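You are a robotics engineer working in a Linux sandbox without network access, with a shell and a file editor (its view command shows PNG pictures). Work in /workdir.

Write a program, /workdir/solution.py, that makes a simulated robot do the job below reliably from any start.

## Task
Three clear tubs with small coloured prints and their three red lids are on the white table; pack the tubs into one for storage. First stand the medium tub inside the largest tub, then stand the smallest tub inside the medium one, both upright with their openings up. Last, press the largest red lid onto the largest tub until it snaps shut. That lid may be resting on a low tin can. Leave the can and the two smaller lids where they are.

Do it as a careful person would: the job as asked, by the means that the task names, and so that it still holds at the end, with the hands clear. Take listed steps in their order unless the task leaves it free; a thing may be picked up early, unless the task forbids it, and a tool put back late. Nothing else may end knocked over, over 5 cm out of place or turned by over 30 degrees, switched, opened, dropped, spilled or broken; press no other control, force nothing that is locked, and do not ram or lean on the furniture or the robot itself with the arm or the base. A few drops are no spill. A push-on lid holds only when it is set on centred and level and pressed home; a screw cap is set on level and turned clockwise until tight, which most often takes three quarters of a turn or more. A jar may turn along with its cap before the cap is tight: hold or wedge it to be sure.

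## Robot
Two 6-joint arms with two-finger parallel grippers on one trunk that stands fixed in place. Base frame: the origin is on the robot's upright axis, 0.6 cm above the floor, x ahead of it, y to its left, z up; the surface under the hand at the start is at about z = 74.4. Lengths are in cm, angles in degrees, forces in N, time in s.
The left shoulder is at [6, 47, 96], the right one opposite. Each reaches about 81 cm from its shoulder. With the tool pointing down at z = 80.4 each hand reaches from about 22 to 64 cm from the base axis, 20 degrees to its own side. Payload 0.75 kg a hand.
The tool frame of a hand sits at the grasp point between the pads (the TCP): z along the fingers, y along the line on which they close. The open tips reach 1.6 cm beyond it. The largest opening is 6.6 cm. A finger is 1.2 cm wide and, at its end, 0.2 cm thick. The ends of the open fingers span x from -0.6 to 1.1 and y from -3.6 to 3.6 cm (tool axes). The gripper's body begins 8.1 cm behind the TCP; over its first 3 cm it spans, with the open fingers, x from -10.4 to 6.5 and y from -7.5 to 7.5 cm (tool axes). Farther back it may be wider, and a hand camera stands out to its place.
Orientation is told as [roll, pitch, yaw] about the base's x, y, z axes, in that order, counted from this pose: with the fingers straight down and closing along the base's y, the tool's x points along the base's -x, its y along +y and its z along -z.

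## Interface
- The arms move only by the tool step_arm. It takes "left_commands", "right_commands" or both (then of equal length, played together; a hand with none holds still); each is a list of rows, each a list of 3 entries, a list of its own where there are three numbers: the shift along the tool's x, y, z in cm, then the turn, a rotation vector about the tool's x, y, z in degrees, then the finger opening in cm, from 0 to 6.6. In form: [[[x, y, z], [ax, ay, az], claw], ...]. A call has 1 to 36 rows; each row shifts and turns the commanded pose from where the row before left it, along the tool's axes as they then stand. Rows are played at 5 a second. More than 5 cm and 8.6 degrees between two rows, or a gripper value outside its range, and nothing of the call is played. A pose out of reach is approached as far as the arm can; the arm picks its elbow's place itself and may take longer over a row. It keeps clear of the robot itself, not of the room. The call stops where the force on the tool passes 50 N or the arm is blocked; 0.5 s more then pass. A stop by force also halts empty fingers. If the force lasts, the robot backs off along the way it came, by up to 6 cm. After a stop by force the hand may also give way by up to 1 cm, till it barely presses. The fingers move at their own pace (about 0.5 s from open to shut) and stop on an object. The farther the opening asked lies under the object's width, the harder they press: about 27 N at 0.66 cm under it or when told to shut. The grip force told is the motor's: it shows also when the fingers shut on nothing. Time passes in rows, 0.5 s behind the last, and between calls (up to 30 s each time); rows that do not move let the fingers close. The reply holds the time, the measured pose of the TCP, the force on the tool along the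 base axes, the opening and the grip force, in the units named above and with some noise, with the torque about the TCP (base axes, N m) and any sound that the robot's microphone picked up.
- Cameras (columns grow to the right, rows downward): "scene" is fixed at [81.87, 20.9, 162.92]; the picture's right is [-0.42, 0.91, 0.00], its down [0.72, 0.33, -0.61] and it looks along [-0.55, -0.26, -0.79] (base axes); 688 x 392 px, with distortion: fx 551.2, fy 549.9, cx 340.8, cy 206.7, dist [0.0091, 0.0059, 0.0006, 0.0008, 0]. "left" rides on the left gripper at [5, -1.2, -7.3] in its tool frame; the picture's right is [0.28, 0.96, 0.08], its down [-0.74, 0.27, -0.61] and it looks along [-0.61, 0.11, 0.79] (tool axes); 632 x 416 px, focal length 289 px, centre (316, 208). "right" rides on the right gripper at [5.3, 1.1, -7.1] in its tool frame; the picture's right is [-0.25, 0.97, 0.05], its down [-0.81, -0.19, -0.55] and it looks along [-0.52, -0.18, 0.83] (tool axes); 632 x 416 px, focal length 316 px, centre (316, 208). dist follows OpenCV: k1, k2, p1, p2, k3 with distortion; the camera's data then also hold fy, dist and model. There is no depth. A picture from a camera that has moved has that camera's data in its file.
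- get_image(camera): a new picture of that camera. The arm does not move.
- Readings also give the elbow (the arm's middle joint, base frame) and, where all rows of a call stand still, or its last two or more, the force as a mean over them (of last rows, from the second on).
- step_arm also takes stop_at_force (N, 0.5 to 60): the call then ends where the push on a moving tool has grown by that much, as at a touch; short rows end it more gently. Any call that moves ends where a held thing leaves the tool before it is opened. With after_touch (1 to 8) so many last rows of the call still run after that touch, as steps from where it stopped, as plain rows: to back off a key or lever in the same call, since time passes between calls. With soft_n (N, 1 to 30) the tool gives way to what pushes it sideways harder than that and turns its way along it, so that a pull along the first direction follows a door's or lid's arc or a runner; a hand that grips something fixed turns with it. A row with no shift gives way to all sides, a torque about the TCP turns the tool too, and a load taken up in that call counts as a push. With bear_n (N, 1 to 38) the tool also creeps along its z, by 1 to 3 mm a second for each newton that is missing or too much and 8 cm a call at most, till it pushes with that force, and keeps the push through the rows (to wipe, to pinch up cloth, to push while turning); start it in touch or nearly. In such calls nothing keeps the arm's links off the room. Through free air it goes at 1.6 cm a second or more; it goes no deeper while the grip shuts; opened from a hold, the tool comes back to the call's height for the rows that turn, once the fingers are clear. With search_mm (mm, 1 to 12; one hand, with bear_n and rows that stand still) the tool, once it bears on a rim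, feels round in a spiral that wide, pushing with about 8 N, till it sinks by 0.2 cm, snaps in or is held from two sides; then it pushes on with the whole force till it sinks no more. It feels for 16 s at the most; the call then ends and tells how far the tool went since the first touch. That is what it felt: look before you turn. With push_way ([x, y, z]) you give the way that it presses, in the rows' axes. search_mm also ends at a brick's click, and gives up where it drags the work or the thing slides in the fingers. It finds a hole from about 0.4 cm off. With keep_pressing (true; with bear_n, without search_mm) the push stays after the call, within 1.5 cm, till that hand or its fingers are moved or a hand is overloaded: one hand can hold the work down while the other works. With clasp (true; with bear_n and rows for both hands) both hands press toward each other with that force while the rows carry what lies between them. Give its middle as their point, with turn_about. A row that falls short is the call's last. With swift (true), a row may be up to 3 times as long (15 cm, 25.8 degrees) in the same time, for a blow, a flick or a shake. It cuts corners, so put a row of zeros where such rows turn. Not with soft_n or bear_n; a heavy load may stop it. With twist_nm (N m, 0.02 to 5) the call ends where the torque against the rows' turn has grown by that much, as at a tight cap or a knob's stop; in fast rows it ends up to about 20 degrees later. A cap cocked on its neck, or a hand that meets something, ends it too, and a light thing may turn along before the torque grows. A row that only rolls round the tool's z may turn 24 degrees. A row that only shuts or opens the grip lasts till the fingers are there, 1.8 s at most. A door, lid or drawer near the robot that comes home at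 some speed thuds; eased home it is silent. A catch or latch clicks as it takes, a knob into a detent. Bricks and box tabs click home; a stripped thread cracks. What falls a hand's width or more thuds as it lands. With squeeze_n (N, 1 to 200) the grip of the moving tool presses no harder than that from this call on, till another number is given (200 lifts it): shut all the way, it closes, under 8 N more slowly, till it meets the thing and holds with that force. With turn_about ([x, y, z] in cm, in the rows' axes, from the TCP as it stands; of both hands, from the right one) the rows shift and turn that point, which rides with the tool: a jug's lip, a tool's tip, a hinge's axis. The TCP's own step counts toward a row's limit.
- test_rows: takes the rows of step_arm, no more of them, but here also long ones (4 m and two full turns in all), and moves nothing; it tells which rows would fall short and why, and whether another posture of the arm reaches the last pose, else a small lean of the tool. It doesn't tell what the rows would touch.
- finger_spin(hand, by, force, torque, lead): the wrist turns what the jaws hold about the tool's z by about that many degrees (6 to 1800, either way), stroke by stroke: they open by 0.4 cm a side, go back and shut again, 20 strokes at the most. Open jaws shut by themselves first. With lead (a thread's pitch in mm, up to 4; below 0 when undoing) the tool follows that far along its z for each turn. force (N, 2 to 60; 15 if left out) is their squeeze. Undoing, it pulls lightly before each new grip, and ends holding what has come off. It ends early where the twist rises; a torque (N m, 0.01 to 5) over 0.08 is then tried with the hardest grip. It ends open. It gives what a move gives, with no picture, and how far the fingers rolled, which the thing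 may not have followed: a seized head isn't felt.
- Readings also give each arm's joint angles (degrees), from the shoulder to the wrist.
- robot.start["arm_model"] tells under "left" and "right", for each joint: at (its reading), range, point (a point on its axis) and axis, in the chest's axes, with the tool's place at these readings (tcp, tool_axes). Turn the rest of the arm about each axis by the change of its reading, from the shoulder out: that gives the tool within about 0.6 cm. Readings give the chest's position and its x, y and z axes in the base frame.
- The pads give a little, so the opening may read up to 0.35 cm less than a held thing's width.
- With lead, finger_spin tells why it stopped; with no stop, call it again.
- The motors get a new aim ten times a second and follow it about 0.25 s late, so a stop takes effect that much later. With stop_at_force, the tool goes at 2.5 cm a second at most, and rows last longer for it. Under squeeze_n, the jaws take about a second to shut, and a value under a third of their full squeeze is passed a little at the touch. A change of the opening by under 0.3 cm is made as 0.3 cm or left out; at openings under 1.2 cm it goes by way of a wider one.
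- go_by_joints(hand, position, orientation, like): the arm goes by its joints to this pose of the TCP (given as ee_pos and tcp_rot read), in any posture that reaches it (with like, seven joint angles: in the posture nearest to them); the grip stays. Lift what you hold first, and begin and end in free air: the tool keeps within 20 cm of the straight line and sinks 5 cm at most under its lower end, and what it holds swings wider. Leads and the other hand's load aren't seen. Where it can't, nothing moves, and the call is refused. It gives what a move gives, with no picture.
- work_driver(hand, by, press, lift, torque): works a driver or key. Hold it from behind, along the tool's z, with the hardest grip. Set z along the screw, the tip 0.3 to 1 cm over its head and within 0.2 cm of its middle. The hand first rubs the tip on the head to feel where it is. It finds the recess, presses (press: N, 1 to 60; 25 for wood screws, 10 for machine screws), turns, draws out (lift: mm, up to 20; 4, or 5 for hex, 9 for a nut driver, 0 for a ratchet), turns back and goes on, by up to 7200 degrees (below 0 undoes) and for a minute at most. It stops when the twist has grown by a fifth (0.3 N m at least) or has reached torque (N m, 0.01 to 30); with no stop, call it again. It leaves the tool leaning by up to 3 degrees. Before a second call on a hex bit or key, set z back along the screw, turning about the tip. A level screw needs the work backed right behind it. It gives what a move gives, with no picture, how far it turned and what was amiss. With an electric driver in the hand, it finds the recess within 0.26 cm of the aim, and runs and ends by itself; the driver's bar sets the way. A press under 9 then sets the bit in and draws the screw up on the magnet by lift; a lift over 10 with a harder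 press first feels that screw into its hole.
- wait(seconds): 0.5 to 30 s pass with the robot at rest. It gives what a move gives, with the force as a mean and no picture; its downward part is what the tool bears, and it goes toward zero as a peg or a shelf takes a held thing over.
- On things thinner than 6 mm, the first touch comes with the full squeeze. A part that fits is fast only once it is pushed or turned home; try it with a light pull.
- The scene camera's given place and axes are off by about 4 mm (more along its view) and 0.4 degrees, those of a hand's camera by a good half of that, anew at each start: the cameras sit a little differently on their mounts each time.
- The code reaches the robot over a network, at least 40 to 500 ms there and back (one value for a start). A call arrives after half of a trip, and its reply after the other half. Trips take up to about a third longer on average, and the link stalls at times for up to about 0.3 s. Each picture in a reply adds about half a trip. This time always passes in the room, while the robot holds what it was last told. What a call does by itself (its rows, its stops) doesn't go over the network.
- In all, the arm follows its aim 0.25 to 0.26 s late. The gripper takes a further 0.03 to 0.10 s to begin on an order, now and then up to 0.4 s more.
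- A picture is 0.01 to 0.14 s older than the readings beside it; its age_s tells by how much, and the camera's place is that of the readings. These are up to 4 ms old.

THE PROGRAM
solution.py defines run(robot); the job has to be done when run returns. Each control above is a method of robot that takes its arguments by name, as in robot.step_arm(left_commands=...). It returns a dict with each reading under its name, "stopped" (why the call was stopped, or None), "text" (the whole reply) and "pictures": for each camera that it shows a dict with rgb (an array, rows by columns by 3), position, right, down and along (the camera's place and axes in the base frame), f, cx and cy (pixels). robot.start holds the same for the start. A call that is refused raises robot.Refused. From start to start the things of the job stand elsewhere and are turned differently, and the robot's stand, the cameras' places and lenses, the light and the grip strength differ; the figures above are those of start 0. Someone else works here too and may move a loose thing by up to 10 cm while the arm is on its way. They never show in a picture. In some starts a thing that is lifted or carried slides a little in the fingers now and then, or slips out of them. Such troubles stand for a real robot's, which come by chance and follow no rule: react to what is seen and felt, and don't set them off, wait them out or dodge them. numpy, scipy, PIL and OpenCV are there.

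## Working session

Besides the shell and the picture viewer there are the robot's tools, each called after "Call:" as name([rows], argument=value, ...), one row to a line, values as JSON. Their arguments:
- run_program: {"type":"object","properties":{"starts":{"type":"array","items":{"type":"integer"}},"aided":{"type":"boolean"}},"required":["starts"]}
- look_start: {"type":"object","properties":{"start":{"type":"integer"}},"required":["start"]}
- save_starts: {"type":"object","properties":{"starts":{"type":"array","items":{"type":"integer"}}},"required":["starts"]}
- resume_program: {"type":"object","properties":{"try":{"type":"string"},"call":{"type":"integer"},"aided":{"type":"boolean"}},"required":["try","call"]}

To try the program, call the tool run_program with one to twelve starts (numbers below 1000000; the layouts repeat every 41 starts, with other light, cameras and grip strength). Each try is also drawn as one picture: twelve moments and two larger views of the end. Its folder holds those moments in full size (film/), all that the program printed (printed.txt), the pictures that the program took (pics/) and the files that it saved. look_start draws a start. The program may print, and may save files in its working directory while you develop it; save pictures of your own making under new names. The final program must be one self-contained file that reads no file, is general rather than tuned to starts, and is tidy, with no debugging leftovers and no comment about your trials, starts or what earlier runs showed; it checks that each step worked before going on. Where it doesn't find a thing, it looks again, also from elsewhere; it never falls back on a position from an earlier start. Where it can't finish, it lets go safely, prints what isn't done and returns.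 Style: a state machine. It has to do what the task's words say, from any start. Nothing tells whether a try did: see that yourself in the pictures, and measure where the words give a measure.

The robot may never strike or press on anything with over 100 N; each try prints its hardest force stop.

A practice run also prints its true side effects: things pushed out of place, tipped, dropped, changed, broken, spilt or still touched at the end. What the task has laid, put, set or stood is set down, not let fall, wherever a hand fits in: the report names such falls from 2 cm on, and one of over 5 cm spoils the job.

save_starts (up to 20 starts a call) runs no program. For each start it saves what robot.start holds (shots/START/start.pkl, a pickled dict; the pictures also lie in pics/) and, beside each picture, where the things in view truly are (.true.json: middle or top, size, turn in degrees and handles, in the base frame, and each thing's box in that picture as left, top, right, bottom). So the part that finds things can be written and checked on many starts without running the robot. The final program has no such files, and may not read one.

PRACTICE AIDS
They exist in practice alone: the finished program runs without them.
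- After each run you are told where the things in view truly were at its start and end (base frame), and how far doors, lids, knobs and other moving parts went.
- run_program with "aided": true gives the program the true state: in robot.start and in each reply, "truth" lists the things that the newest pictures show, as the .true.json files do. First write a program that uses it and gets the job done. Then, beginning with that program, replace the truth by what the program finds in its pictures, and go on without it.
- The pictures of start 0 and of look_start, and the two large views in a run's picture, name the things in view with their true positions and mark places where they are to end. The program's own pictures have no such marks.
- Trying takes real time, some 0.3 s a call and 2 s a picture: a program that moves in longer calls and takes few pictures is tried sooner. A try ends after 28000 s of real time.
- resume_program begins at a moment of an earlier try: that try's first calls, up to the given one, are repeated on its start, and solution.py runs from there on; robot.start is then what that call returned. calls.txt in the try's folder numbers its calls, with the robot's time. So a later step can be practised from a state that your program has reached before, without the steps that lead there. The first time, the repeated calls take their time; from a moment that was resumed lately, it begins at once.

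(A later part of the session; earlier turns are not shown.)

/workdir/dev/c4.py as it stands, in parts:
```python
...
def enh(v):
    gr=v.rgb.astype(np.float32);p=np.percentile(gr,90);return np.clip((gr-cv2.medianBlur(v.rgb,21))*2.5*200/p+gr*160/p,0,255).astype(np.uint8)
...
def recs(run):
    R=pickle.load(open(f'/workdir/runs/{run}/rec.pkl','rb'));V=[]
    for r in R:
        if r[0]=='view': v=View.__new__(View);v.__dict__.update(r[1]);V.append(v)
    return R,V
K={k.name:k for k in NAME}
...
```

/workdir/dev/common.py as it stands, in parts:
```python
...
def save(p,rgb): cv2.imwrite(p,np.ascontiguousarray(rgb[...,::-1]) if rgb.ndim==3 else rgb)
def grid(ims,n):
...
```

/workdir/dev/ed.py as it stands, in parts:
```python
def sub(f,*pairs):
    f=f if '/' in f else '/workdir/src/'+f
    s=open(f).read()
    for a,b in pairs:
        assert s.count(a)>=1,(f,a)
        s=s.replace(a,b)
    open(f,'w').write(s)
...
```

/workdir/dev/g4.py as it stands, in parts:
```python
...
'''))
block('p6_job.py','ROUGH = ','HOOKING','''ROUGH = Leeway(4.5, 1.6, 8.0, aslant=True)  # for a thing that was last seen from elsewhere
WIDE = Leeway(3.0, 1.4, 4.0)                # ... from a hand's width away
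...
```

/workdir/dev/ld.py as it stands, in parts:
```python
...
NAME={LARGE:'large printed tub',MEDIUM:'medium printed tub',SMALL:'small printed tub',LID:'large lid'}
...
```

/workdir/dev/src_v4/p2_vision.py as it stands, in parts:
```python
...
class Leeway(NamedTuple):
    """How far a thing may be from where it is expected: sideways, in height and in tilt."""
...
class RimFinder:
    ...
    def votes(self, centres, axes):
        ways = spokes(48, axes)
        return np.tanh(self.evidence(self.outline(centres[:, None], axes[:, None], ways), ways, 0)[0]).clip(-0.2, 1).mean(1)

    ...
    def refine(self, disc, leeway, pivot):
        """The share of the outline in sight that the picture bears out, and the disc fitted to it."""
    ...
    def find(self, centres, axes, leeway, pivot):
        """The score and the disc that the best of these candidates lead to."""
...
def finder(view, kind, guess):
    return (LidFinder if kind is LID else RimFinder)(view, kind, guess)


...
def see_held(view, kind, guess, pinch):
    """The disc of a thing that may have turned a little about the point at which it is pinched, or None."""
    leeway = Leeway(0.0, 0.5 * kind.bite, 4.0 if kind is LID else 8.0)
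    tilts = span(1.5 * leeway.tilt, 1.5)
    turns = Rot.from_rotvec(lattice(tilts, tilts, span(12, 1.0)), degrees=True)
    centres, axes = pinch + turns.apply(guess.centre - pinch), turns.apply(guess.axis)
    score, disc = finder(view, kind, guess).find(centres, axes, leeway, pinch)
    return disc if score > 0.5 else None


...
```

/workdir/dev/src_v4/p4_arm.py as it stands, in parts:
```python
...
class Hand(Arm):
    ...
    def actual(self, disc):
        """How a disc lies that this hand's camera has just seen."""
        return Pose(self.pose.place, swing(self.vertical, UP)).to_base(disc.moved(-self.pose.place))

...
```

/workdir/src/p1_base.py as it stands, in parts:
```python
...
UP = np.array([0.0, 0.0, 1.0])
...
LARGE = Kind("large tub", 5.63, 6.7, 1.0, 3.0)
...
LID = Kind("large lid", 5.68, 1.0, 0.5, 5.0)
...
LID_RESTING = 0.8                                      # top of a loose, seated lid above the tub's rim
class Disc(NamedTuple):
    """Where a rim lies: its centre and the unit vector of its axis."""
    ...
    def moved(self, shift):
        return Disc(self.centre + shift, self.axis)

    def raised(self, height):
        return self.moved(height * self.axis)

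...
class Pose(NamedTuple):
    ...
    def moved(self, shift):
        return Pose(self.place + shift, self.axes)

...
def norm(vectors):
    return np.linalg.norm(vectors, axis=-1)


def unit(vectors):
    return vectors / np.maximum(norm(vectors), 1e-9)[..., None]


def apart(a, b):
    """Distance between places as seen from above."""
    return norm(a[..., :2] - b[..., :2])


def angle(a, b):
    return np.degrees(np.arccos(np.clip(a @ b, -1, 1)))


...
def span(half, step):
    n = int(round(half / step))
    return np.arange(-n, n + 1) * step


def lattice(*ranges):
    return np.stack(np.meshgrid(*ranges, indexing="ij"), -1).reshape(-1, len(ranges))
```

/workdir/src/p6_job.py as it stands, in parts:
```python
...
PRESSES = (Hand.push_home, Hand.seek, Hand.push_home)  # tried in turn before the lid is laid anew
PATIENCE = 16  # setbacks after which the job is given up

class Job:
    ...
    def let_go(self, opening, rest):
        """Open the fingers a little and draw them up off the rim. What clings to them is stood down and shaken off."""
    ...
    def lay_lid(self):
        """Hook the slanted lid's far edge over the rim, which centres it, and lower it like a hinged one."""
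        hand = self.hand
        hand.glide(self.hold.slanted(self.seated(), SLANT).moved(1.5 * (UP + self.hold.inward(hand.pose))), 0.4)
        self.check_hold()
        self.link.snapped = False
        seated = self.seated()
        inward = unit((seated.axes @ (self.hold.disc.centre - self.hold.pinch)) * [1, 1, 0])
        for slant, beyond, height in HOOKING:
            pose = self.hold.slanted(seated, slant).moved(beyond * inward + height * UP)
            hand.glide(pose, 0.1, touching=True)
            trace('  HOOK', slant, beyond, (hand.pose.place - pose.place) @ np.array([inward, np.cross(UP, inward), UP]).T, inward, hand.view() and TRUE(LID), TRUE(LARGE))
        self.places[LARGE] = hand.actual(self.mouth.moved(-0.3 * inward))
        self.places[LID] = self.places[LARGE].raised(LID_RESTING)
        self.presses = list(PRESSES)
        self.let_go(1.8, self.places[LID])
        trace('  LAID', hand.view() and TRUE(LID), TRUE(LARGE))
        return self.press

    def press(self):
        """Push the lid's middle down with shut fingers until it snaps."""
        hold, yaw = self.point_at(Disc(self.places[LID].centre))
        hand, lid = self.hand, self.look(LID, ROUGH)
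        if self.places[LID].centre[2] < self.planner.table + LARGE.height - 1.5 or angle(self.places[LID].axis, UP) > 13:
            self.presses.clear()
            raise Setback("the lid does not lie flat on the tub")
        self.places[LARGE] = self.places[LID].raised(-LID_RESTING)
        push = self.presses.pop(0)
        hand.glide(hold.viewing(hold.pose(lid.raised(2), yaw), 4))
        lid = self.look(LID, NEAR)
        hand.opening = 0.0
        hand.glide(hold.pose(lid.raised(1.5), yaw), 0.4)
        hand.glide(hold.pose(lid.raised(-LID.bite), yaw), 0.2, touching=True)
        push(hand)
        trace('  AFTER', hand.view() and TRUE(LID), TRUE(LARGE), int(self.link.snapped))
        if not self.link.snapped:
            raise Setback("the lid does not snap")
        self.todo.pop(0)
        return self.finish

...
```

View /workdir/dev/t.png

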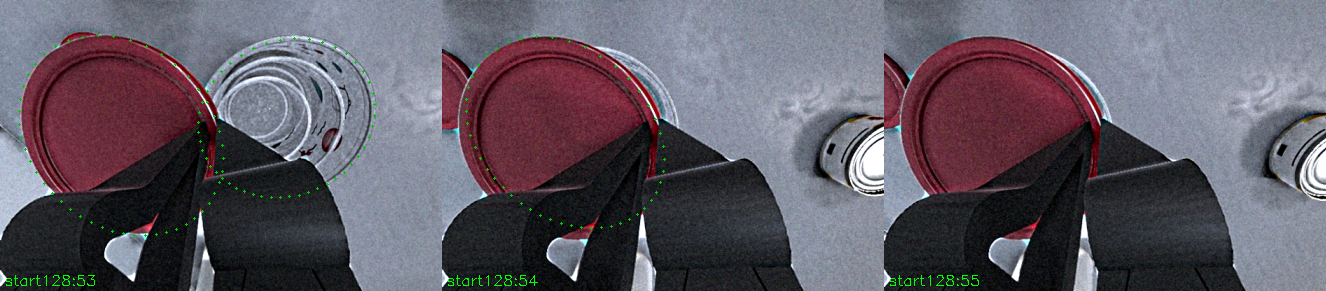

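```bash
cd /workdir; sed -n 1,227p src/p2_vision.py; cat dev/c4.py; cat dev/ld.py
```

```text
# ------------------------------------------------------------------------------------------------
# Vision
# ------------------------------------------------------------------------------------------------

class View:
    """A picture with the camera that took it."""

    def __init__(self, picture, shift=0.0):
        self.rgb = np.ascontiguousarray(picture["rgb"], np.uint8)
        self.eye = np.array(picture["position"], float) + shift
        self.axes = Rot.from_matrix(np.array([picture[k] for k in ("right", "down", "along")]).T).as_matrix()
        self.focal = np.array([picture["f"], picture.get("fy", picture["f"])], float)
        self.middle = np.array([picture["cx"], picture["cy"]], float)
        self.distortion = np.array(picture.get("dist", np.zeros(5)), float)

    def project(self, points):
        local = (points - self.eye) @ self.axes
        flat = local[..., :2] / np.maximum(local[..., 2:], 1e-3)
        if self.distortion.any():
            k1, k2, p1, p2, k3 = self.distortion
            x, y = np.clip(flat[..., 0], -1.2, 1.2), np.clip(flat[..., 1], -1.2, 1.2)
            rr = np.minimum(x * x + y * y, 1.5)
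            flat = flat * (1 + rr * (k1 + rr * (k2 + rr * k3)))[..., None] + np.stack(
                [2 * p1 * x * y + p2 * (rr + 2 * x * x), 2 * p2 * x * y + p1 * (rr + 2 * y * y)], -1)
        return flat * self.focal + self.middle

    def rays(self, pixels):
        flat = ((pixels - self.middle) / self.focal).reshape(-1, 1, 2)
        flat = cv2.undistortPoints(flat, np.eye(3), self.distortion)[:, 0]
        return np.c_[flat, np.ones(len(flat))] @ self.axes.T

    def hits(self, rays, disc):
        """Where rays meet the plane of a disc, counted from its centre."""
        depth = ((disc.centre - self.eye) @ disc.axis) / np.minimum(rays @ disc.axis, -1e-3)
        return self.eye + rays * depth[:, None] - disc.centre

    def read(self, image, points):
        return sample(image, self.project(points))


class Lead(NamedTuple):
    """A place at which a picture from afar suggests a thing."""
    score: float
    kind: Kind
    centre: np.ndarray


def sample(image, pixels):
    """Image values at fractional pixels; zero outside the picture."""
    rows = np.clip(pixels, -9, 9999).astype(np.float32).reshape(-1, pixels.shape[-2], 2)
    parts = [cv2.remap(image, rows[i:i + 30000], None, cv2.INTER_LINEAR) for i in range(0, len(rows), 30000)]
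    return np.concatenate(parts).reshape(pixels.shape[:-1] + image.shape[2:])


def blur(image, sigma):
    return cv2.GaussianBlur(image.astype(np.float32), (0, 0), sigma)


def grow(mask, size):
    return cv2.dilate(mask.astype(np.uint8), np.ones((size, size))) > 0


def across(tangents):
    return unit(tangents)[..., ::-1] * [-1, 1]


def camera_shift(view, pose):
    """How far a hand's camera sits from its given place (tool axes), by the outline of the open fingers."""
    edges = (([0.745, 3.565, 1.6], [-0.205, -0.42, 1], -np.linspace(0.25, 2.2, 8)),
             ([0.745, 3.3, 1.6], [-0.96, 0, 0], np.linspace(0.2, 0.8, 6)),
             ([-0.215, 3.3, 1.6], [-0.357, 0.098, -1], np.linspace(0.25, 2.2, 8)))
    points = np.concatenate([start + np.outer(steps, way) for start, way, steps in edges])
    ways = np.concatenate([np.tile(way, (len(steps), 1)) for _, way, steps in edges])
    points = pose.place + np.r_[points, points * [1, -1, 1]] @ pose.axes.T
    ways = np.r_[ways, ways * [-1, 1, -1]] @ pose.axes.T
    light = blur(view.rgb.max(2), 1.0)
    out = across(view.project(points + 0.01 * ways) - view.project(points))
    shifts = lattice(span(0.7, 0.07), span(0.7, 0.07), span(1.2, 0.15)) @ view.axes.T
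    pixels = view.project(points - shifts[:, None])
    contrast = np.log((sample(light, pixels + 3 * out) + 5) / (sample(light, pixels - 3 * out) + 5))
    shift = shifts[np.clip(contrast, -0.5, 0.5).mean(1).argmax()]
    line = view.project(points - shift)[:, None] + span(4, 0.1)[:, None] * out[:, None]
    rise = sample(light, line + 0.7 * out[:, None]) - sample(light, line - 0.7 * out[:, None])
    found = line[np.arange(len(line)), rise.argmax(1)]
    fit = least_squares(lambda s: ((view.project(points - s) - found) * out).sum(1), shift,
                        loss="soft_l1", f_scale=0.5)
    trace('camera shift', fit.x @ pose.axes, np.median(abs(fit.fun)))
    return fit.x @ pose.axes if np.median(abs(fit.fun)) < 0.8 else np.zeros(3)


class Leeway(NamedTuple):
    """How far a thing may be from where it is expected: sideways, in height and in tilt."""
    reach: float
    depth: float
    tilt: float
    aslant: bool = False  # whether a lid may also be leaning on something


class RimFinder:
    """Finds a tub's rim in a close view, as a thin bright ring."""
    LEAST_ARC = 120  # that should be in sight

    def __init__(self, view, kind, guess):
        self.view, self.guess = view, guess
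        self.scale = view.focal[0] / norm(guess.centre - view.eye)  # pixels per cm
        self.edges = np.array([[kind.radius, 0.0]])
        light = blur(view.rgb[..., 1], 1.5)
        self.light = (light > 0.5 * np.percentile(light, 88)).astype(np.float32)
        self.prepare()

    def prepare(self):
        grey = np.log(self.view.rgb.mean(2) + 20)
        self.clear = cv2.erode(self.light, np.ones((9, 9)), borderValue=0)
        self.images = blur(grey, max(0.8, 0.09 * self.scale)), blur(grey, max(0.7, 0.05 * self.scale))

    def outline(self, centres, axes, ways):
        return centres + ways * self.edges[0, 0]

    def evidence(self, points, ways, fine):
        """How strongly the picture shows the outline at these points (1 is plain), and whether they are in sight."""
        flank = max(0.3, 2.5 / self.scale)
        pixels = [self.view.project(points + k * flank * ways) for k in (-1, 0, 1)]
        inner, crest, outer = (sample(self.images[fine], p) for p in pixels)
        seen = sample(self.clear, pixels[0]) * sample(self.clear, pixels[2])
        return (2 * crest - inner - outer - 0.6 * abs(inner - outer)) * seen / 0.04, seen

    def votes(self, centres, axes):
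        ways = spokes(48, axes)
        return np.tanh(self.evidence(self.outline(centres[:, None], axes[:, None], ways), ways, 0)[0]).clip(-0.2, 1).mean(1)

    def fit(self, rays, weights, start, leeway, pivot):
        """The disc whose edges the rays graze, drawn to the guess's height at the pivot and to its axis."""
        def disc_of(x):
            return Disc(x[:3], unit(np.r_[x[3:], 1]))

        def misses(x):
            return np.min([norm(self.view.hits(rays, disc_of(x).raised(h))) - r for r, h in self.edges], 0)

        def residuals(x):
            miss = weights * misses(x) / 0.04
            return np.r_[0.55 * np.sign(miss) * np.sqrt(np.log1p(miss ** 2)),
                         (x[:3] - pivot) @ disc_of(x).axis / (0.4 * leeway.depth),
                         (x[3:] - self.guess.axis[:2] / self.guess.axis[2]) / np.radians(0.5 * leeway.tilt)]

        x = least_squares(residuals, np.r_[start.centre, start.axis[:2] / start.axis[2]], x_scale=[1, 1, 1, 0.2, 0.2],
                          ftol=1e-4).x
        return disc_of(x), abs(misses(x))

    def refine(self, disc, leeway, pivot):
        """The share of the outline in sight that the picture bears out, and the disc fitted to it."""
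        for half in (0.45, 0.3, 0.2, 0.15):
            ways, steps = spokes(180, disc.axis)[:, None], span(half, 0.015)
            points = self.outline(*disc, ways) + steps[:, None] * ways
            strength, seen = self.evidence(points, ways, 1)
            strength = ndi.gaussian_filter1d(np.clip(strength, -1, 10), 2, axis=0, mode="wrap")
            best, strength, seen = strength.argmax(1), strength.max(1), seen[:, len(steps) // 2] > 0.9
            good = (best > 0) & (best < len(steps) - 1) & (strength > 0.1) & (seen | (half > 0.25))
            if good.sum() < 18:
                return 0.0, disc
            weights = np.sqrt(np.clip(strength[good], 0, 1))
            disc, misses = self.fit(points[good, best[good]] - self.view.eye, weights, disc, leeway, pivot)
        return weights[misses < 0.06].sum() / max(seen.sum(), self.LEAST_ARC / 2), disc

    def find(self, centres, axes, leeway, pivot):
        """The score and the disc that the best of these candidates lead to."""
        parts = np.array_split(np.arange(len(centres)), len(centres) // 4000 + 1)
        votes = np.concatenate([self.votes(centres[part], axes[part]) for part in parts])
        found, least = [], 0.6 * votes.max()
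        while len(found) < 5 and votes.max() > max(least, 0.03):
            best = votes.argmax()
            score, disc = self.refine(Disc(centres[best], axes[best]), leeway, pivot)
            stray = np.hypot((disc.centre - pivot) @ disc.axis / leeway.depth, angle(disc.axis, self.guess.axis) / leeway.tilt)
            found.append((score - 0.1 * stray ** 2, disc))
            trace('   cand', disc.centre - self.guess.centre, np.degrees(disc.axis - self.guess.axis)[:2], 'score', score, 'stray', stray, 'vote', votes[best])
            votes[norm(centres - centres[best]) < 0.6] = 0
            if found[-1][0] > 0.88:
                break
        trace('   found', max([f[0] for f in found], default=0))
        return best_match(found)


class LidFinder(RimFinder):
    """Finds the large lid in a close view, as a step from red to something light."""
    LEAST_ARC = 70

    def prepare(self):
        redness, red = redness_of(self.view)
        self.edges = np.array(LID_OUTLINE)
        red = ~grow(~grow(red, 13), 13)  # closed over glints
        self.clear = cv2.erode(self.light * ~red, np.ones((3, 3)), borderValue=0)
        self.reddish = grow(red, int(0.5 * self.scale) + 1).astype(np.float32)
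        green = self.view.rgb[..., 1]
        self.images = (blur(self.reddish * (1 - self.clear), 0.1 * self.scale),
                       blur(redness - green, 0.03 * self.scale) / (0.25 * np.percentile(green, 88)))

    def outline(self, centres, axes, ways):
        wall_in_sight = ((self.view.eye - centres) * ways).sum(-1) > self.edges[0, 0] + 0.5
        edge = np.where(wall_in_sight[..., None], self.edges[0], self.edges[1])
        return centres + ways * edge[..., :1] + axes * edge[..., 1:]

    def evidence(self, points, ways, fine):
        flank = 0.06 if fine else 0.2
        inner, outer = (sample(self.images[fine], self.view.project(points + k * ways)) for k in (-flank, flank))
        seen = (sample(self.clear, self.view.project(points + 0.35 * ways))
                * sample(self.reddish, self.view.project(points - 0.3 * ways)))
        return (inner - outer) * seen, seen

    def find_aslant(self):
        """The score and the disc of a lid that leans on something, fitted to the red outlines from all sides."""
        view, guess, leeway, discs = self.view, self.guess, Leeway(6.0, 6.0, 45.0), []
        for rays in red_outlines(view, 1500):
            centre, radius, _ = fit_circle(view.hits(rays, guess))
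            centre = view.eye + (guess.centre + centre - view.eye) * self.edges[0, 0] / radius
            discs += [self.fit(rays, 0.2, Disc(centre, unit(guess.axis + 0.3 * way)), leeway, guess.centre)[0]
                      for way in spokes(4)]
        found = [self.refine(disc, leeway, guess.centre) for disc in discs if norm(disc.centre - guess.centre) < 7]
        return best_match([(score - angle(disc.axis, guess.axis) / 300, disc) for score, disc in found if score > 0.75])


def best_match(matches):
    return max(matches, key=lambda match: match[0], default=(0, None))


def finder(view, kind, guess):
    return (LidFinder if kind is LID else RimFinder)(view, kind, guess)


from ld import *
# c4.py run first last [scale cols]: recorded results (green), guesses (cyan) on enhanced views
def enh(v):
    gr=v.rgb.astype(np.float32);p=np.percentile(gr,90);return np.clip((gr-cv2.medianBlur(v.rgb,21))*2.5*200/p+gr*160/p,0,255).astype(np.uint8)
def dots(i,v,k,d,col,sc=1):
    for p in v.project(d[0]+spokes(48,d[1])*(6 if k is LID else k.radius)): cv2.circle(i,tuple(np.clip((p+.5)*sc-.5,-99,9999).round().astype(int).tolist()),1,col,-1)
def recs(run):
    R=pickle.load(open(f'/workdir/runs/{run}/rec.pkl','rb'));V=[]
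    for r in R:
        if r[0]=='view': v=View.__new__(View);v.__dict__.update(r[1]);V.append(v)
    return R,V
K={k.name:k for k in NAME}
if __name__=='__main__':
  ims=[];sc=float(sys.argv[1]);cols=int(sys.argv[2])
  for a in sys.argv[3:]:
    run,ns=a.split(':');R,V=recs(run)
    for n in [x for p in ns.split(',') for x in range(int(p.split('-')[0]),int(p.split('-')[-1])+1)]:
        v=V[n];i=cv2.resize(enh(v),None,fx=sc,fy=sc,interpolation=cv2.INTER_AREA)
        for r in R:
            if r[0]=='see' and r[1]==n: dots(i,v,K[r[2]],r[6] or r[3],(0,200,0) if r[6] else (255,160,0),sc)
        cv2.putText(i,f'{run[4:]}:{n}',(4,i.shape[0]-6),0,.5,(0,255,0));ims.append(i)
  save('t.png',grid(ims,cols))
import sys,glob,time
from common import *
np.set_printoptions(precision=2,suppress=True,linewidth=200)
VERB=[False]
def trace(*a,record=None):
    if VERB[0]: print(*[round(float(x),2) if isinstance(x,(float,np.floating)) else x for x in a])
for f in sorted(glob.glob('/workdir/src/p*.py')): exec(compile(open(f).read(),f,'exec'))
NAME={LARGE:'large printed tub',MEDIUM:'medium printed tub',SMALL:'small printed tub',LID:'large lid'}
LAY=pickle.load(open('/workdir/dev/lay.pkl','rb'))
def true_top(T,k):
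    t=T[NAME[k]];return np.r_[t['centre'][:2],t['centre'][2]-t['size'][2]/2+k.height]
```

```bash
cd /workdir/dev; cat > hl.py <<'EOF'
from c4 import *
def sh(view, kind, guess, pinch, tilt, depth):
    leeway = Leeway(0.0, depth, tilt)
    tilts = span(12 if tilt>4 else 6, 1.5)
    turns = Rot.from_rotvec(lattice(tilts, tilts, span(12, 1.0)), degrees=True)
    centres, axes = pinch + turns.apply(guess.centre - pinch), turns.apply(guess.axis)
    return finder(view, kind, guess).find(centres, axes, leeway, pinch)
for run in sorted(glob.glob('/workdir/runs/037_start*')+glob.glob('/workdir/runs/032_start*')):
    R,V=recs(run.split('/')[-1]); out={}
    for r in R:
        if r[0]=='see' and r[2]=='large lid' and r[5] is not None:
            g=Disc(*r[3]);inw=unit(g.centre-r[5]);lat=np.cross(g.axis,inw)
            for t,dp in ((4,.25),(10,.3)):
                s,d=sh(V[r[1]],LID,g,r[5],t,dp)
                out.setdefault(t,[]).append('(%4.1f %4.1f |%2.0f %2.0f %2.0f)'%(np.degrees(d.axis@lat),np.degrees(d.axis@inw),10*(d.centre-g.centre)@lat,10*(d.centre-g.centre)@inw,10*(d.centre-r[5])@d.axis) if d else 'None')
    for t in out: print('%-8s'%run.split('/')[-1].replace('_start',':'),'%2d'%t,' '.join(out[t][:6]))
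EOF
python3 hl.py
```

```text
032:0     4 (-0.2 -0.5 | 2 -0  1) (-0.0 -0.7 | 2 -0  1) ( 0.3  0.4 | 3 -1 -0) ( 0.4  0.3 | 3 -1 -0) ( 0.1  0.5 | 2 -1 -0)
032:0    10 (-0.2 -0.4 | 2 -0  1) ( 0.0 -0.6 | 2 -0  1) ( 0.3  0.4 | 3 -1 -0) ( 0.2  0.3 | 3 -1 -0) ( 0.1  0.5 | 2 -1 -0)
032:10    4 ( 0.1 -2.0 | 4 -1  0) (-0.0 -2.4 | 3 -1 -0) (-0.1 -2.4 | 3 -1  0) ( 0.1  0.2 |-2 -0  0) ( 0.2 -0.3 |-1 -0  0) ( 0.8 -0.1 |-2 -0 -0)
032:10   10 (-0.0 -2.1 | 4 -1 -0) (-0.1 -2.5 | 3 -1 -0) (-0.1 -2.5 | 3 -1 -0) ( 0.1  0.3 |-2 -0  0) ( 0.2 -0.4 |-1 -0  0) ( 0.9 -0.2 |-2 -0 -0)
032:11    4 ( 0.6 -0.4 |-5 -1 -1) ( 0.2 -0.3 |-4 -0 -0) ( 1.7  0.0 |-13 -3  1) (-1.8 -0.1 |-11 -2  0) (-1.4 -0.5 |-11 -2  0) ( 0.2  0.2 |-7 -1 -0)
032:11   10 ( 0.7 -1.1 |-5 -1 -1) ( 0.4 -1.1 |-4 -0 -0) ( 1.8 -1.4 |-12 -3  1) (-13.5  0.5 |-6 -1 -1) (-13.8 -0.3 |-5 -1 -1) ( 0.3 -0.1 |-7 -1 -0)
032:12    4 ( 0.1  0.5 | 1  0 -1) (-0.2  0.6 | 0 -0 -0) (-0.0  0.6 | 1 -0 -1)
032:12   10 ( 0.0  0.4 | 1 -0 -1) (-0.2  0.6 | 0 -0 -0) (-0.0  0.6 | 1 -0 -1)
032:15    4 ( 0.3 -0.3 |-3  0  0) ( 0.2 -0.2 |-2 -0 -0) ( 0.2 -0.2 |-3 -0 -0)
032:15   10 ( 0.3 -0.3 |-3  0  0) ( 0.2 -0.3 |-2 -0 -0) ( 0.2 -0.2 |-3 -0 -0)
032:2     4 ( 0.5 -1.0 |-1 -0 -1) ( 0.6 -1.0 |-1  0 -1) ( 0.5 -1.1 |-1 -0 -1)
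032:2    10 ( 0.4 -1.1 |-1 -0 -1) ( 0.6 -1.1 |-1  0 -1) ( 0.5 -1.2 |-1 -0 -1)
032:3     4 ( 0.2 -0.3 |-1 -0 -0) ( 0.4 -1.5 |-3 -1 -0) ( 0.4 -1.5 |-3 -0 -0)
032:3    10 ( 0.2 -0.4 |-1 -0 -0) ( 0.3 -1.5 |-3 -1 -0) ( 0.4 -1.5 |-3 -0 -0)
032:39    4 (-0.5 -0.3 |-0 -1  0) (-0.5 -0.1 | 0 -1  0) (-0.6  0.0 | 0 -1 -0)
032:39   10 (-0.4 -0.3 |-0 -1  0) (-0.5 -0.2 | 0 -1  0) (-0.6  0.0 | 0 -1 -0)
032:57    4 (-0.1 -1.5 | 2 -1 -0) ( 0.1 -0.5 |-1 -1 -1) ( 0.2 -3.3 |-1 -1 -1) ( 0.2 -3.3 |-1 -1 -1)
032:57   10 (-0.2 -1.6 | 2 -1 -0) ( 0.0 -0.6 |-1 -1 -1) ( 0.3 -3.5 |-1 -1 -1) ( 0.3 -3.5 |-1 -1 -1)
032:7     4 ( 1.9 -0.1 |-9 -1 -0)
032:7    10 ( 2.7 -2.4 |-9 -1 -0)
032:71    4 (-0.0 -0.3 | 1 -0 -0) (-0.2 -0.3 | 1 -0 -0) (-0.2 -0.3 | 2 -0  0) (-0.4 -0.0 |-1 -1 -0) (-0.5  0.1 |-1 -1  0) (-0.6  0.2 |-1 -0  0)
032:71   10 (-0.0 -0.3 | 1 -0 -0) (-0.2 -0.3 | 1 -0 -0) (-0.2 -0.3 | 2 -0  0) (-0.5 -0.0 |-1 -1 -0) (-0.5  0.1 |-1 -1  0) (-0.6  0.3 |-1 -0  0)
032:8     4 (-0.4  0.4 | 7 -1  0) (-0.8  0.4 | 6 -1 -0) (-0.5  0.8 | 7 -1 -0)
032:8    10 (-0.8  0.4 | 6 -1  0) (-1.7  0.4 | 6 -1 -0) (-1.0  0.7 | 7 -1 -0)
037:120   4 (-0.6 -0.2 | 0 -1 -1) (-0.3 -4.8 | 1 -1 -0) (-0.3 -4.7 | 0 -1 -0)
037:120  10 (-0.6 -0.2 |-0 -1 -1) (-0.3 -5.0 | 1 -1 -1) (-0.3 -5.0 | 0 -1 -1)
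037:121   4 (-0.3 -0.3 |-2 -0 -0) (-0.5 -0.5 |-2 -0 -0) (-0.3 -0.5 |-2 -0 -0) ( 0.3 -0.8 | 5 -1 -0) ( 0.3 -0.7 | 5 -1 -0) (-0.8 -0.7 |-0 -1 -0)
037:121  10 (-0.3 -0.3 |-2 -0 -0) (-0.5 -0.6 |-2 -0 -0) (-0.4 -0.5 |-2 -1 -0) ( 0.3 -0.8 | 5 -1 -0) ( 0.3 -0.7 | 5 -1 -0) (-1.0 -0.8 |-0 -1 -0)
037:122   4 (-0.0  0.8 | 4 -0  0) ( 0.1  0.6 | 4 -0  0) ( 0.3  0.7 | 4 -0  0)
037:122  10 ( 0.1  0.9 | 4 -0  0) ( 0.2  0.7 | 4 -0  0) ( 0.3  0.8 | 4 -0  0)
037:123   4 (-0.6 -0.0 | 6 -0  0) (-0.5  0.0 | 7 -1  0) (-0.3  0.5 | 2 -1 -0) (-0.2  0.5 | 3 -0 -0) (-0.0  0.4 | 3 -0 -0)
037:123  10 (-1.2 -0.1 | 6 -0  0) (-0.6  0.0 | 7 -1  0) (-0.3  0.5 | 2 -1 -0) (-0.2  0.5 | 3 -0 -0) ( 0.1 -0.6 | 2 -1  0)
037:124   4 ( 0.2 -0.2 |-2 -1 -0) ( 0.2 -0.4 |-2 -1 -1) ( 0.3 -0.4 |-3 -0 -0)
037:124  10 ( 0.2 -0.2 |-2 -1 -0) ( 0.2 -0.5 |-2 -1 -1) ( 0.3 -0.4 |-3 -0 -0)
037:125   4 ( 0.2  0.0 |-3 -1 -0) ( 0.3 -0.3 |-3 -0 -1) ( 0.2 -0.2 |-3 -1 -1)
037:125  10 ( 0.3 -0.0 |-3 -1 -1) ( 0.3 -0.4 |-3 -0 -1) ( 0.2 -0.3 |-3 -1 -1)
037:126   4 ( 0.1 -1.9 | 7 -1  0) (-0.0 -1.6 | 7 -1  0) ( 0.1 -1.6 | 7 -1  0)
037:126  10 (-0.0 -1.9 | 7 -1  0) (-0.1 -1.6 | 7 -1  0) ( 0.2 -1.7 | 7 -1  0)
037:127   4 ( 0.1 -0.4 | 5 -1  0) ( 3.3 -4.2 | 7 -1  0) ( 4.0 -5.2 | 7 -2 -1)
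037:127  10 ( 0.2 -0.3 | 5 -1  1) ( 3.5 -4.4 | 7 -1 -0) ( 7.3 -6.7 | 8 -2 -1)
037:128   4 (-0.9 -0.0 |-1  1 -0) (-5.5 -1.7 |-2 -0 -1) (-1.7  1.1 |-1  0 -0) ( 0.3  0.2 | 1 -0  0) (-0.0 -0.0 | 1 -0  0) (-0.4 -0.1 |-7  1 -0)
037:128  10 (-1.0 -0.1 |-1  1 -0) (-6.2 -1.7 |-3 -0 -1) (-9.2 -4.1 |-2 -0 -1) ( 0.3  0.2 | 1 -0  0) (-0.0 -0.0 | 1 -0  0) (-0.4 -0.2 |-7  1 -0)
037:129   4 (-0.1  0.9 | 2 -0 -0) (-0.1 -1.1 | 3  0 -1) (-0.1 -1.1 | 2  0 -1)
037:129  10 (-0.0  0.9 | 2 -0 -0) (-0.1 -1.3 | 3  0 -1) (-0.2 -1.2 | 2  0 -1)
037:130   4 (-0.6  0.4 |-4 -1  0) (-0.5  0.5 |-4 -0 -0) (-0.8  0.3 |-3 -0 -0)
037:130  10 (-0.7  0.4 |-4 -1  0) (-0.6  0.5 |-4 -0 -0) (-0.9  0.3 |-4 -0 -0)
037:7     4 (-0.7  1.5 |-6 -1 -0) (-0.6  1.5 |-6 -0 -0) (-0.7  1.4 |-6 -1 -0)
037:7    10 (-0.7  1.6 |-6 -1 -0) (-0.6  1.6 |-6 -0  0) (-0.8  1.5 |-6 -1  0)
```

```bash
cd /workdir; for r in 032_start11 037_start127; do grep -E 'STATE (lay)|SETBACK|held|HOOK|saw large lid|view' runs/$r/trace.txt | cut -c1-150 | awk '/saw large lid/{n++} n>=3' | grep -B1 -E 'held|saw|SETB' | grep -v '^--' | tr '\n' ' ' | sed 's/  view/\nview/g' | head -14; echo; done
```

```text
  saw large lid [57.1  11.34 78.68] [-1.11 -5.08] | true [57.1, 11.6] 78.8 tilt 0 
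view 47   held (([-0.46, -0.06,  0.16]), ([ 0.59, -0.38, -0.19])) | true [57.2, 10.9] 84.8 tilt 1 
view 48   held (([-0.42, -0.02,  0.15]), ([ 0.15, -0.31, -0.05])) | true [49.3, 5.8] 84.7 tilt 1 STATE lay_lid 180.4   TEXT stopped in row 7 (left hand): the held thing left the tool; the commanded pose is now the measured one SETBACK lay_lid the left arm stopped in row 7 (left hand): the held thing left the tool; the commanded pose is now the measured one 
view 54   saw large lid [46.71  9.21 74.23] [-1.34 -4.71] | true [47.1, 8.6] 75.3 tilt 0 SETBACK approach the large lid lies otherwise than planned for 
view 59   saw large lid [46.55  8.89 74.31] [-0.96 -4.73] | true [47.1, 8.6] 75.3 tilt 0 
view 60   saw large lid [46.93  8.5  74.85] [-1.5  -4.46] | true [47.1, 8.6] 75.3 tilt 0 
view 61   saw large lid [46.95  8.17 75.08] [-1.78 -4.15] | true [47.1, 8.6] 75.3 tilt 0   TEXT stopped in row 5 (left hand): the held thing left the tool; the commanded pose is now the measured one SETBACK grasp the left arm stopped in row 5 (left hand): the held thing left the tool; the commanded pose is now the measured one 
view 67   saw large lid [46.77  8.43 74.21] [-1.31 -4.68] | true [47.2, 7.8] 75.3 tilt 0 SETBACK approach the large lid lies otherwise than planned for 
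view 72   saw large lid [46.56  8.28 74.2 ] [-0.95 -5.09] | true [47.2, 7.8] 75.3 tilt 0 
view 73   saw large lid [46.88  7.89 74.76] [-1.5 -4.8] | true [47.2, 7.8] 75.3 tilt 0 
view 74   saw large lid [46.88  7.46 74.96] [-1.73 -4.33] | true [47.2, 7.8] 75.3 tilt 0 
view 75   held (([-1.25, -0.29,  0.3 ]), ([ 1.6 ,  0.03, -0.49])) | true [47.0, 7.0] 84.7 tilt 13 
view 76   held (([-1.05, -0.23,  0.34]), ([-1.72, -0.12,  0.59])) | true [50.6, 4.4] 84.3 tilt 12 SETBACK carry the large tub has moved 
view 77   held (([-1.03, -0.23,  0.29]), ([-1.29, -0.53,  0.44])) | true [47.3, 8.5] 84.7 tilt 11 

  saw large lid [23.84 42.62 79.34] [2.45 1.04] | true [24.3, 42.8] 79.0 tilt 0   TEXT stopped in row 5 (left hand): the held thing left the tool; the commanded pose is now the measured one SETBACK grasp the left arm stopped in row 5 (left hand): the held thing left the tool; the commanded pose is now the measured one 
view 44   saw large lid [23.81 43.46 79.  ] [ 1.55 -1.26] | true [24.3, 43.3] 79.0 tilt 0 
view 45   saw large lid [23.79 43.52 79.08] [ 2.19 -1.44] | true [24.3, 43.3] 79.0 tilt 0 
view 46   saw large lid [23.82 43.52 79.2 ] [ 2.47 -0.74] | true [24.3, 43.3] 79.0 tilt 0 
view 47   held (([ 0.51, -0.07,  0.01]), ([ 0.06, -0.37,  0.01])) | true [26.9, 44.7] 85.0 tilt 1 
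view 48   held (([ 0.71, -0.11, -0.25]), ([ 3.22, -4.21,  0.82])) | true [36.3, 56.3] 85.3 tilt 6 
view 49   held (([ 0.73, -0.15, -0.28]), ([ 3.92, -5.17,  1.07])) | true [42.4, 51.1] 84.6 tilt 8 
view 57   saw large lid [43.07 49.62 82.03] [-0.17  0.38] | true [43.4, 49.6] 82.1 tilt 3 
view 58   saw large lid [43.19 49.5  82.13] [-0.93  0.26] | true [43.4, 49.6] 82.1 tilt 3 
```

```bash
cd /workdir/dev; cat > hl2.py <<'EOF'
from c4 import *
ims=[]
for run,ns in (('032_start11',(47,75,76)),('037_start127',(47,49)),('037_start128',(52,54)),('032_start7',range(99))):
    R,V=recs(run)
    for r in R:
        if r[0]=='see' and r[2]=='large lid' and r[5] is not None and r[1] in ns:
            g=Disc(*r[3]);p=r[5];inw=unit(g.centre-p);lat=np.cross(g.axis,inw);v=V[r[1]]
            f=finder(v,LID,g);lw=Leeway(0,.3,10);o=[]
            fit=f.fit
            def spy(*a):
                global M,W
                d,M=fit(*a);W=a[1];return d,M
            f.fit=spy
            for a in (-16,-8,0,8,16):
                T=Rot.from_rotvec(a*inw+lattice(span(9,1.5),span(15,1))@np.array([lat,g.axis]),degrees=True)
                c,ax=p+T.apply(g.centre-p),T.apply(g.axis);b=f.votes(c,ax).argmax()
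                s,d=f.refine(Disc(c[b],ax[b]),lw,p)
                o.append('(%5.1f %4.1f s%.2f m%.3f)'%(np.degrees(d.axis@lat),np.degrees(d.axis@inw),s,np.minimum(M,.06).mean()))
            print(run[2:].replace('_start',':'),r[1],*o)
            ims.append(enh(v)[::2,::2])
save('t.png',grid(ims,4))
EOF
python3 hl2.py
```

```text
2:11 47 (  1.3 -1.1 s0.70 m0.008) (  1.4 -1.1 s0.71 m0.008) (  1.2 -1.1 s0.75 m0.009) (  1.4 -1.1 s0.71 m0.009) (  1.2 -1.0 s0.73 m0.009)
2:11 75 (  1.5  2.6 s0.66 m0.025) (  1.4  2.9 s0.63 m0.025) ( -9.6 -1.5 s0.92 m0.016) (-13.3 -0.9 s0.87 m0.007) (-13.3 -0.7 s0.87 m0.009)
2:11 76 (-12.7  1.2 s0.82 m0.009) (-12.0  1.6 s0.83 m0.009) ( -9.6 -0.9 s0.72 m0.012) (-13.6  0.2 s0.88 m0.003) (-13.5  0.5 s1.00 m0.011)
7:127 47 (  0.1 -0.3 s0.95 m0.013) (  0.1 -0.3 s0.95 m0.013) (  0.1 -0.4 s0.95 m0.011) (  0.3 -0.3 s0.96 m0.012) (  0.1 -0.3 s0.95 m0.013)
7:127 49 (  7.2 -6.7 s1.00 m0.006) (  7.3 -6.7 s1.00 m0.006) (  7.2 -6.8 s1.00 m0.007) (  7.2 -6.7 s1.00 m0.006) (  7.2 -6.8 s1.00 m0.007)
7:128 52 ( -1.0 -0.1 s1.00 m0.014) ( -1.0 -0.1 s1.00 m0.014) ( -1.0 -0.1 s0.99 m0.013) ( -1.0 -0.1 s0.97 m0.014) ( -1.0 -0.1 s1.00 m0.014)
7:128 54 ( -5.1 -0.8 s1.00 m0.015) ( -5.6 -1.2 s0.98 m0.016) ( -5.7 -1.2 s1.00 m0.014) ( -9.1 -4.2 s1.00 m0.013) ( -9.2 -4.2 s1.00 m0.013)
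2:7 89 (  2.7 -2.2 s0.91 m0.011) (  1.1  3.2 s0.99 m0.014) (  2.5 -1.2 s0.73 m0.010) (  2.6 -1.2 s0.73 m0.009) (  2.6 -1.3 s0.68 m0.009)
```

View /workdir/dev/t.png

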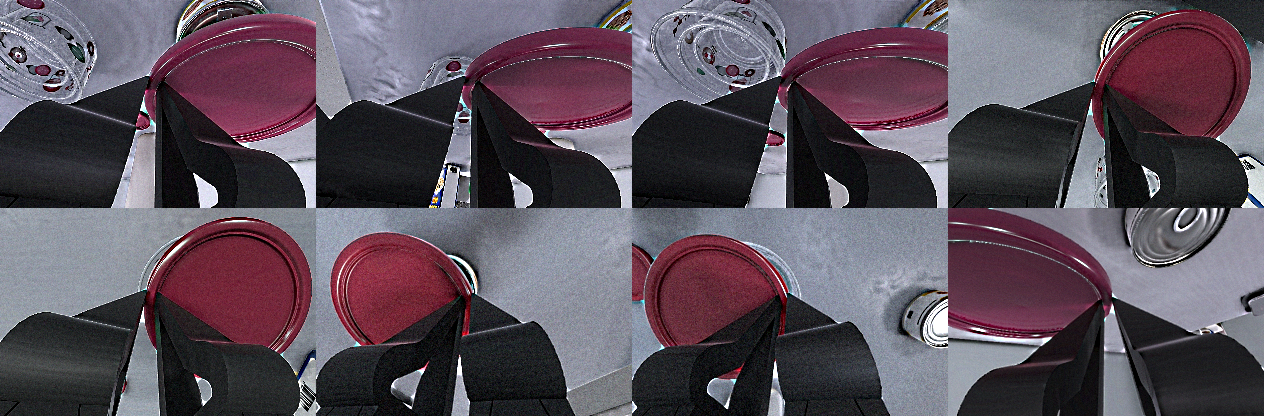

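```bash
cd /workdir; cat > dev/e.py <<'EOF'
from ed import *
sub('p2_vision.py',
('4.0 if kind is LID else 8.0', '11.0 if kind is LID else 8.0'),
('votes[norm(centres - centres[best]) < 0.6] = 0', 'votes[(norm(centres - centres[best]) < 0.6) & (norm(axes - axes[best]) < 0.15)] = 0'))
sub('p6_job.py',
('''        self.link.snapped = False
        seated = self.seated()
''', '''        self.link.snapped, self.presses = False, list(PRESSES)
        self.places[LARGE] = hand.actual(self.mouth)
        self.places[LID] = self.places[LARGE].raised(LID_RESTING)
        seated = self.seated()
'''),
('''        self.places[LARGE] = hand.actual(self.mouth.moved(-0.3 * inward))
        self.places[LID] = self.places[LARGE].raised(LID_RESTING)
        self.presses = list(PRESSES)
        self.let_go(1.8, self.places[LID])
''', '''        self.let_go(1.8, self.mouth.raised(LID_RESTING).moved(-0.3 * inward))
'''),
('''        if self.places[LID].centre[2] < self.planner.table + LARGE.height - 1.5 or angle(self.places[LID].axis, UP) > 13:
''', '''        centre, axis = self.places[LID]
        on_tub = apart(centre, self.places[LARGE].centre) < 4 or centre[2] > self.planner.table + LARGE.height - 0.5
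        if not on_tub or angle(axis, UP) > 13:
'''),
('PATIENCE = 16', 'PATIENCE = 30'))
EOF
cd dev; python3 e.py; cat > hl3.py <<'EOF'
from c4 import *
n=0
for run in sorted(glob.glob('/workdir/runs/037_start*')+glob.glob('/workdir/runs/032_start*')):
    R,V=recs(run.split('/')[-1])
    for r in R:
        if r[0]=='see' and r[5] is not None:
            g=Disc(*r[3]);d=see_held(V[r[1]],K[r[2]],g,r[5]);o=r[6] and Disc(*r[6]);n+=1
            if (d is None)!=(o is None) or d and (angle(d.axis,o.axis)>1.5 or norm(d.centre-o.centre)>.15) or d is None:
                print(run[-12:],r[1],r[2],'old',o and (o.centre-g.centre,round(angle(o.axis,g.axis))),'new',d and (d.centre-g.centre,round(angle(d.axis,g.axis))),'true tilt',r[7][NAME[K[r[2]]]]['tilt'])
print(n)
EOF
python3 hl3.py | sed 's/array//g'
```

```text
s/032_start0 20 medium tub old None new None true tilt 7
s/032_start0 21 medium tub old None new None true tilt 7
s/032_start0 22 medium tub old (([ 0.14,  0.16, -0.26]), 6) new None true tilt 7
/032_start10 11 medium tub old (([ 0.2 ,  0.24, -0.77]), 8) new (([ 0.19,  0.14, -0.29]), 3) true tilt 5
/032_start11 12 medium tub old None new None true tilt 24
/032_start11 13 medium tub old None new None true tilt 1
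/032_start11 75 large lid old (([-0.3 , -1.28, -0.  ]), 2) new (([-0.07, -0.54, -0.15]), 13) true tilt 13
/032_start11 76 large lid old (([ 0.16, -1.12, -0.05]), 2) new (([ 0.13, -0.58, -0.31]), 14) true tilt 12
/032_start11 77 large lid old (([-0.22, -1.07, -0.01]), 1) new (([-0.06, -0.53, -0.36]), 14) true tilt 11
/032_start12 36 small tub old (([ 0.15, -0.05, -0.18]), 2) new (([-0.15,  0.2 ,  0.03]), 2) true tilt 1
s/032_start2 25 small tub old None new None true tilt 4
s/032_start3 11 medium tub old None new None true tilt 19
s/032_start3 12 medium tub old None new None true tilt 19
s/032_start7 13 medium tub old (([-0.39,  0.54, -0.57]), 6) new (([ 0.24, -0.12, -0.1 ]), 2) true tilt 5
s/032_start7 14 medium tub old (([ 0.34, -0.05, -0.33]), 4) new (([ 0.25, -0.08, -0.  ]), 2) true tilt 4
s/032_start7 25 small tub old (([-0.08,  0.15, -0.38]), 8) new (([-0.04,  0.09, -0.09]), 1) true tilt 5
s/032_start7 27 small tub old (([-0.11,  0.06, -0.43]), 9) new (([-0.08,  0.05, -0.27]), 5) true tilt 1
s/032_start8 11 medium tub old None new None true tilt 6
s/032_start8 12 medium tub old None new None true tilt 7
s/032_start8 13 medium tub old (([ 0.12,  0.44, -0.86]), 8) new (([ 0.12,  0.3 , -0.54]), 6) true tilt 7
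s/032_start8 25 small tub old (([-0.19,  0.57, -0.09]), 3) new None true tilt 7
037_start121 11 medium tub old None new None true tilt 2
037_start121 12 medium tub old None new None true tilt 3
037_start121 13 medium tub old None new None true tilt 3
037_start121 14 medium tub old None new None true tilt 5
037_start122 25 small tub old (([-0.03,  0.02, -0.67]), 9) new (([-0.03,  0.12, -0.15]), 8) true tilt 6
037_start123 13 medium tub old (([ 0.16,  0.13, -0.1 ]), 4) new (([ 0.08,  0.73, -0.06]), 3) true tilt 3
037_start126 11 medium tub old (([ 0.18, -0.17, -0.75]), 8) new (([ 0.15, -0.14, -0.86]), 9) true tilt 10
037_start126 26 small tub old None new (([ 0.25, -0.36,  0.13]), 2) true tilt 5
037_start127 49 large lid old (([-0.52, -0.36,  0.47]), 7) new (([-0.61, -0.41,  0.56]), 10) true tilt 8
037_start128 54 large lid old (([-0.08, -0.03, -0.14]), 2) new (([-0.19, -0.09,  0.3 ]), 10) true tilt 7
037_start129 19 medium tub old (([-0.21,  0.08, -0.6 ]), 6) new (([-0.08, -0.33, -0.12]), 3) true tilt 4
037_start129 20 medium tub old None new None true tilt 5
037_start129 33 small tub old None new None true tilt 6
037_start130 19 medium tub old (([-0.05,  0.1 , -0.19]), 4) new (([ 0.09,  0.11, -0.64]), 9) true tilt 7
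037_start130 33 small tub old (([-0.03,  0.11, -0.16]), 3) new (([-0.06,  0.08,  0.11]), 1) true tilt 4
s/037_start7 13 medium tub old (([ 0.35, -0.03, -0.55]), 6) new (([-0.06,  0.02,  0.38]), 4) true tilt 5
294
```

```bash
cd /workdir/dev; python3 c4.py 0.55 4 032_start11:11-14 032_start3:10-13 037_start121:11-12 032_start0:20 032_start8:11; cd ..; grep -E 'held|option' runs/032_start11/trace.txt | head -5 | cut -c1-150;  grep -E 'held|option' runs/032_start3/trace.txt | head -5 | cut -c1-150
```

```text
  option right 0.57 10 [ 0.58 -4.68  0.66] [ 35.45  46.98   4.95   0.   -10.     4.55] [44.  -3.  80.8]
  held (([-0.36,  0.07,  0.41]), ([-0.85, -3.54,  0.27])) | true [49.2, -20.3] 89.1 tilt 4
  held None | true [47.9, -8.1] 87.6 tilt 24
  held None | true [43.4, -2.1] 87.3 tilt 1
  held (([-0.43,  0.22,  0.37]), ([ 7.52, -4.59, -0.63])) | true [43.6, -2.6] 80.2 tilt 1
  option left 0.95 -25 [0.2  4.68 0.74] [ -53.01   53.52    3.2     0.     25.   -146.99] [41.4 16.2 80.8]
  held None | true [45.3, -2.6] 87.1 tilt 19
  held None | true [44.7, 9.7] 87.8 tilt 19
  held (([-0.44, -0.31,  1.01]), ([-0.85, 10.98,  0.78])) | true [41.2, 16.5] 86.2 tilt 10
  held (([-0.45, -0.36,  0.84]), ([-1.39, 11.12,  0.56])) | true [41.8, 15.4] 81.0 tilt 2
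```

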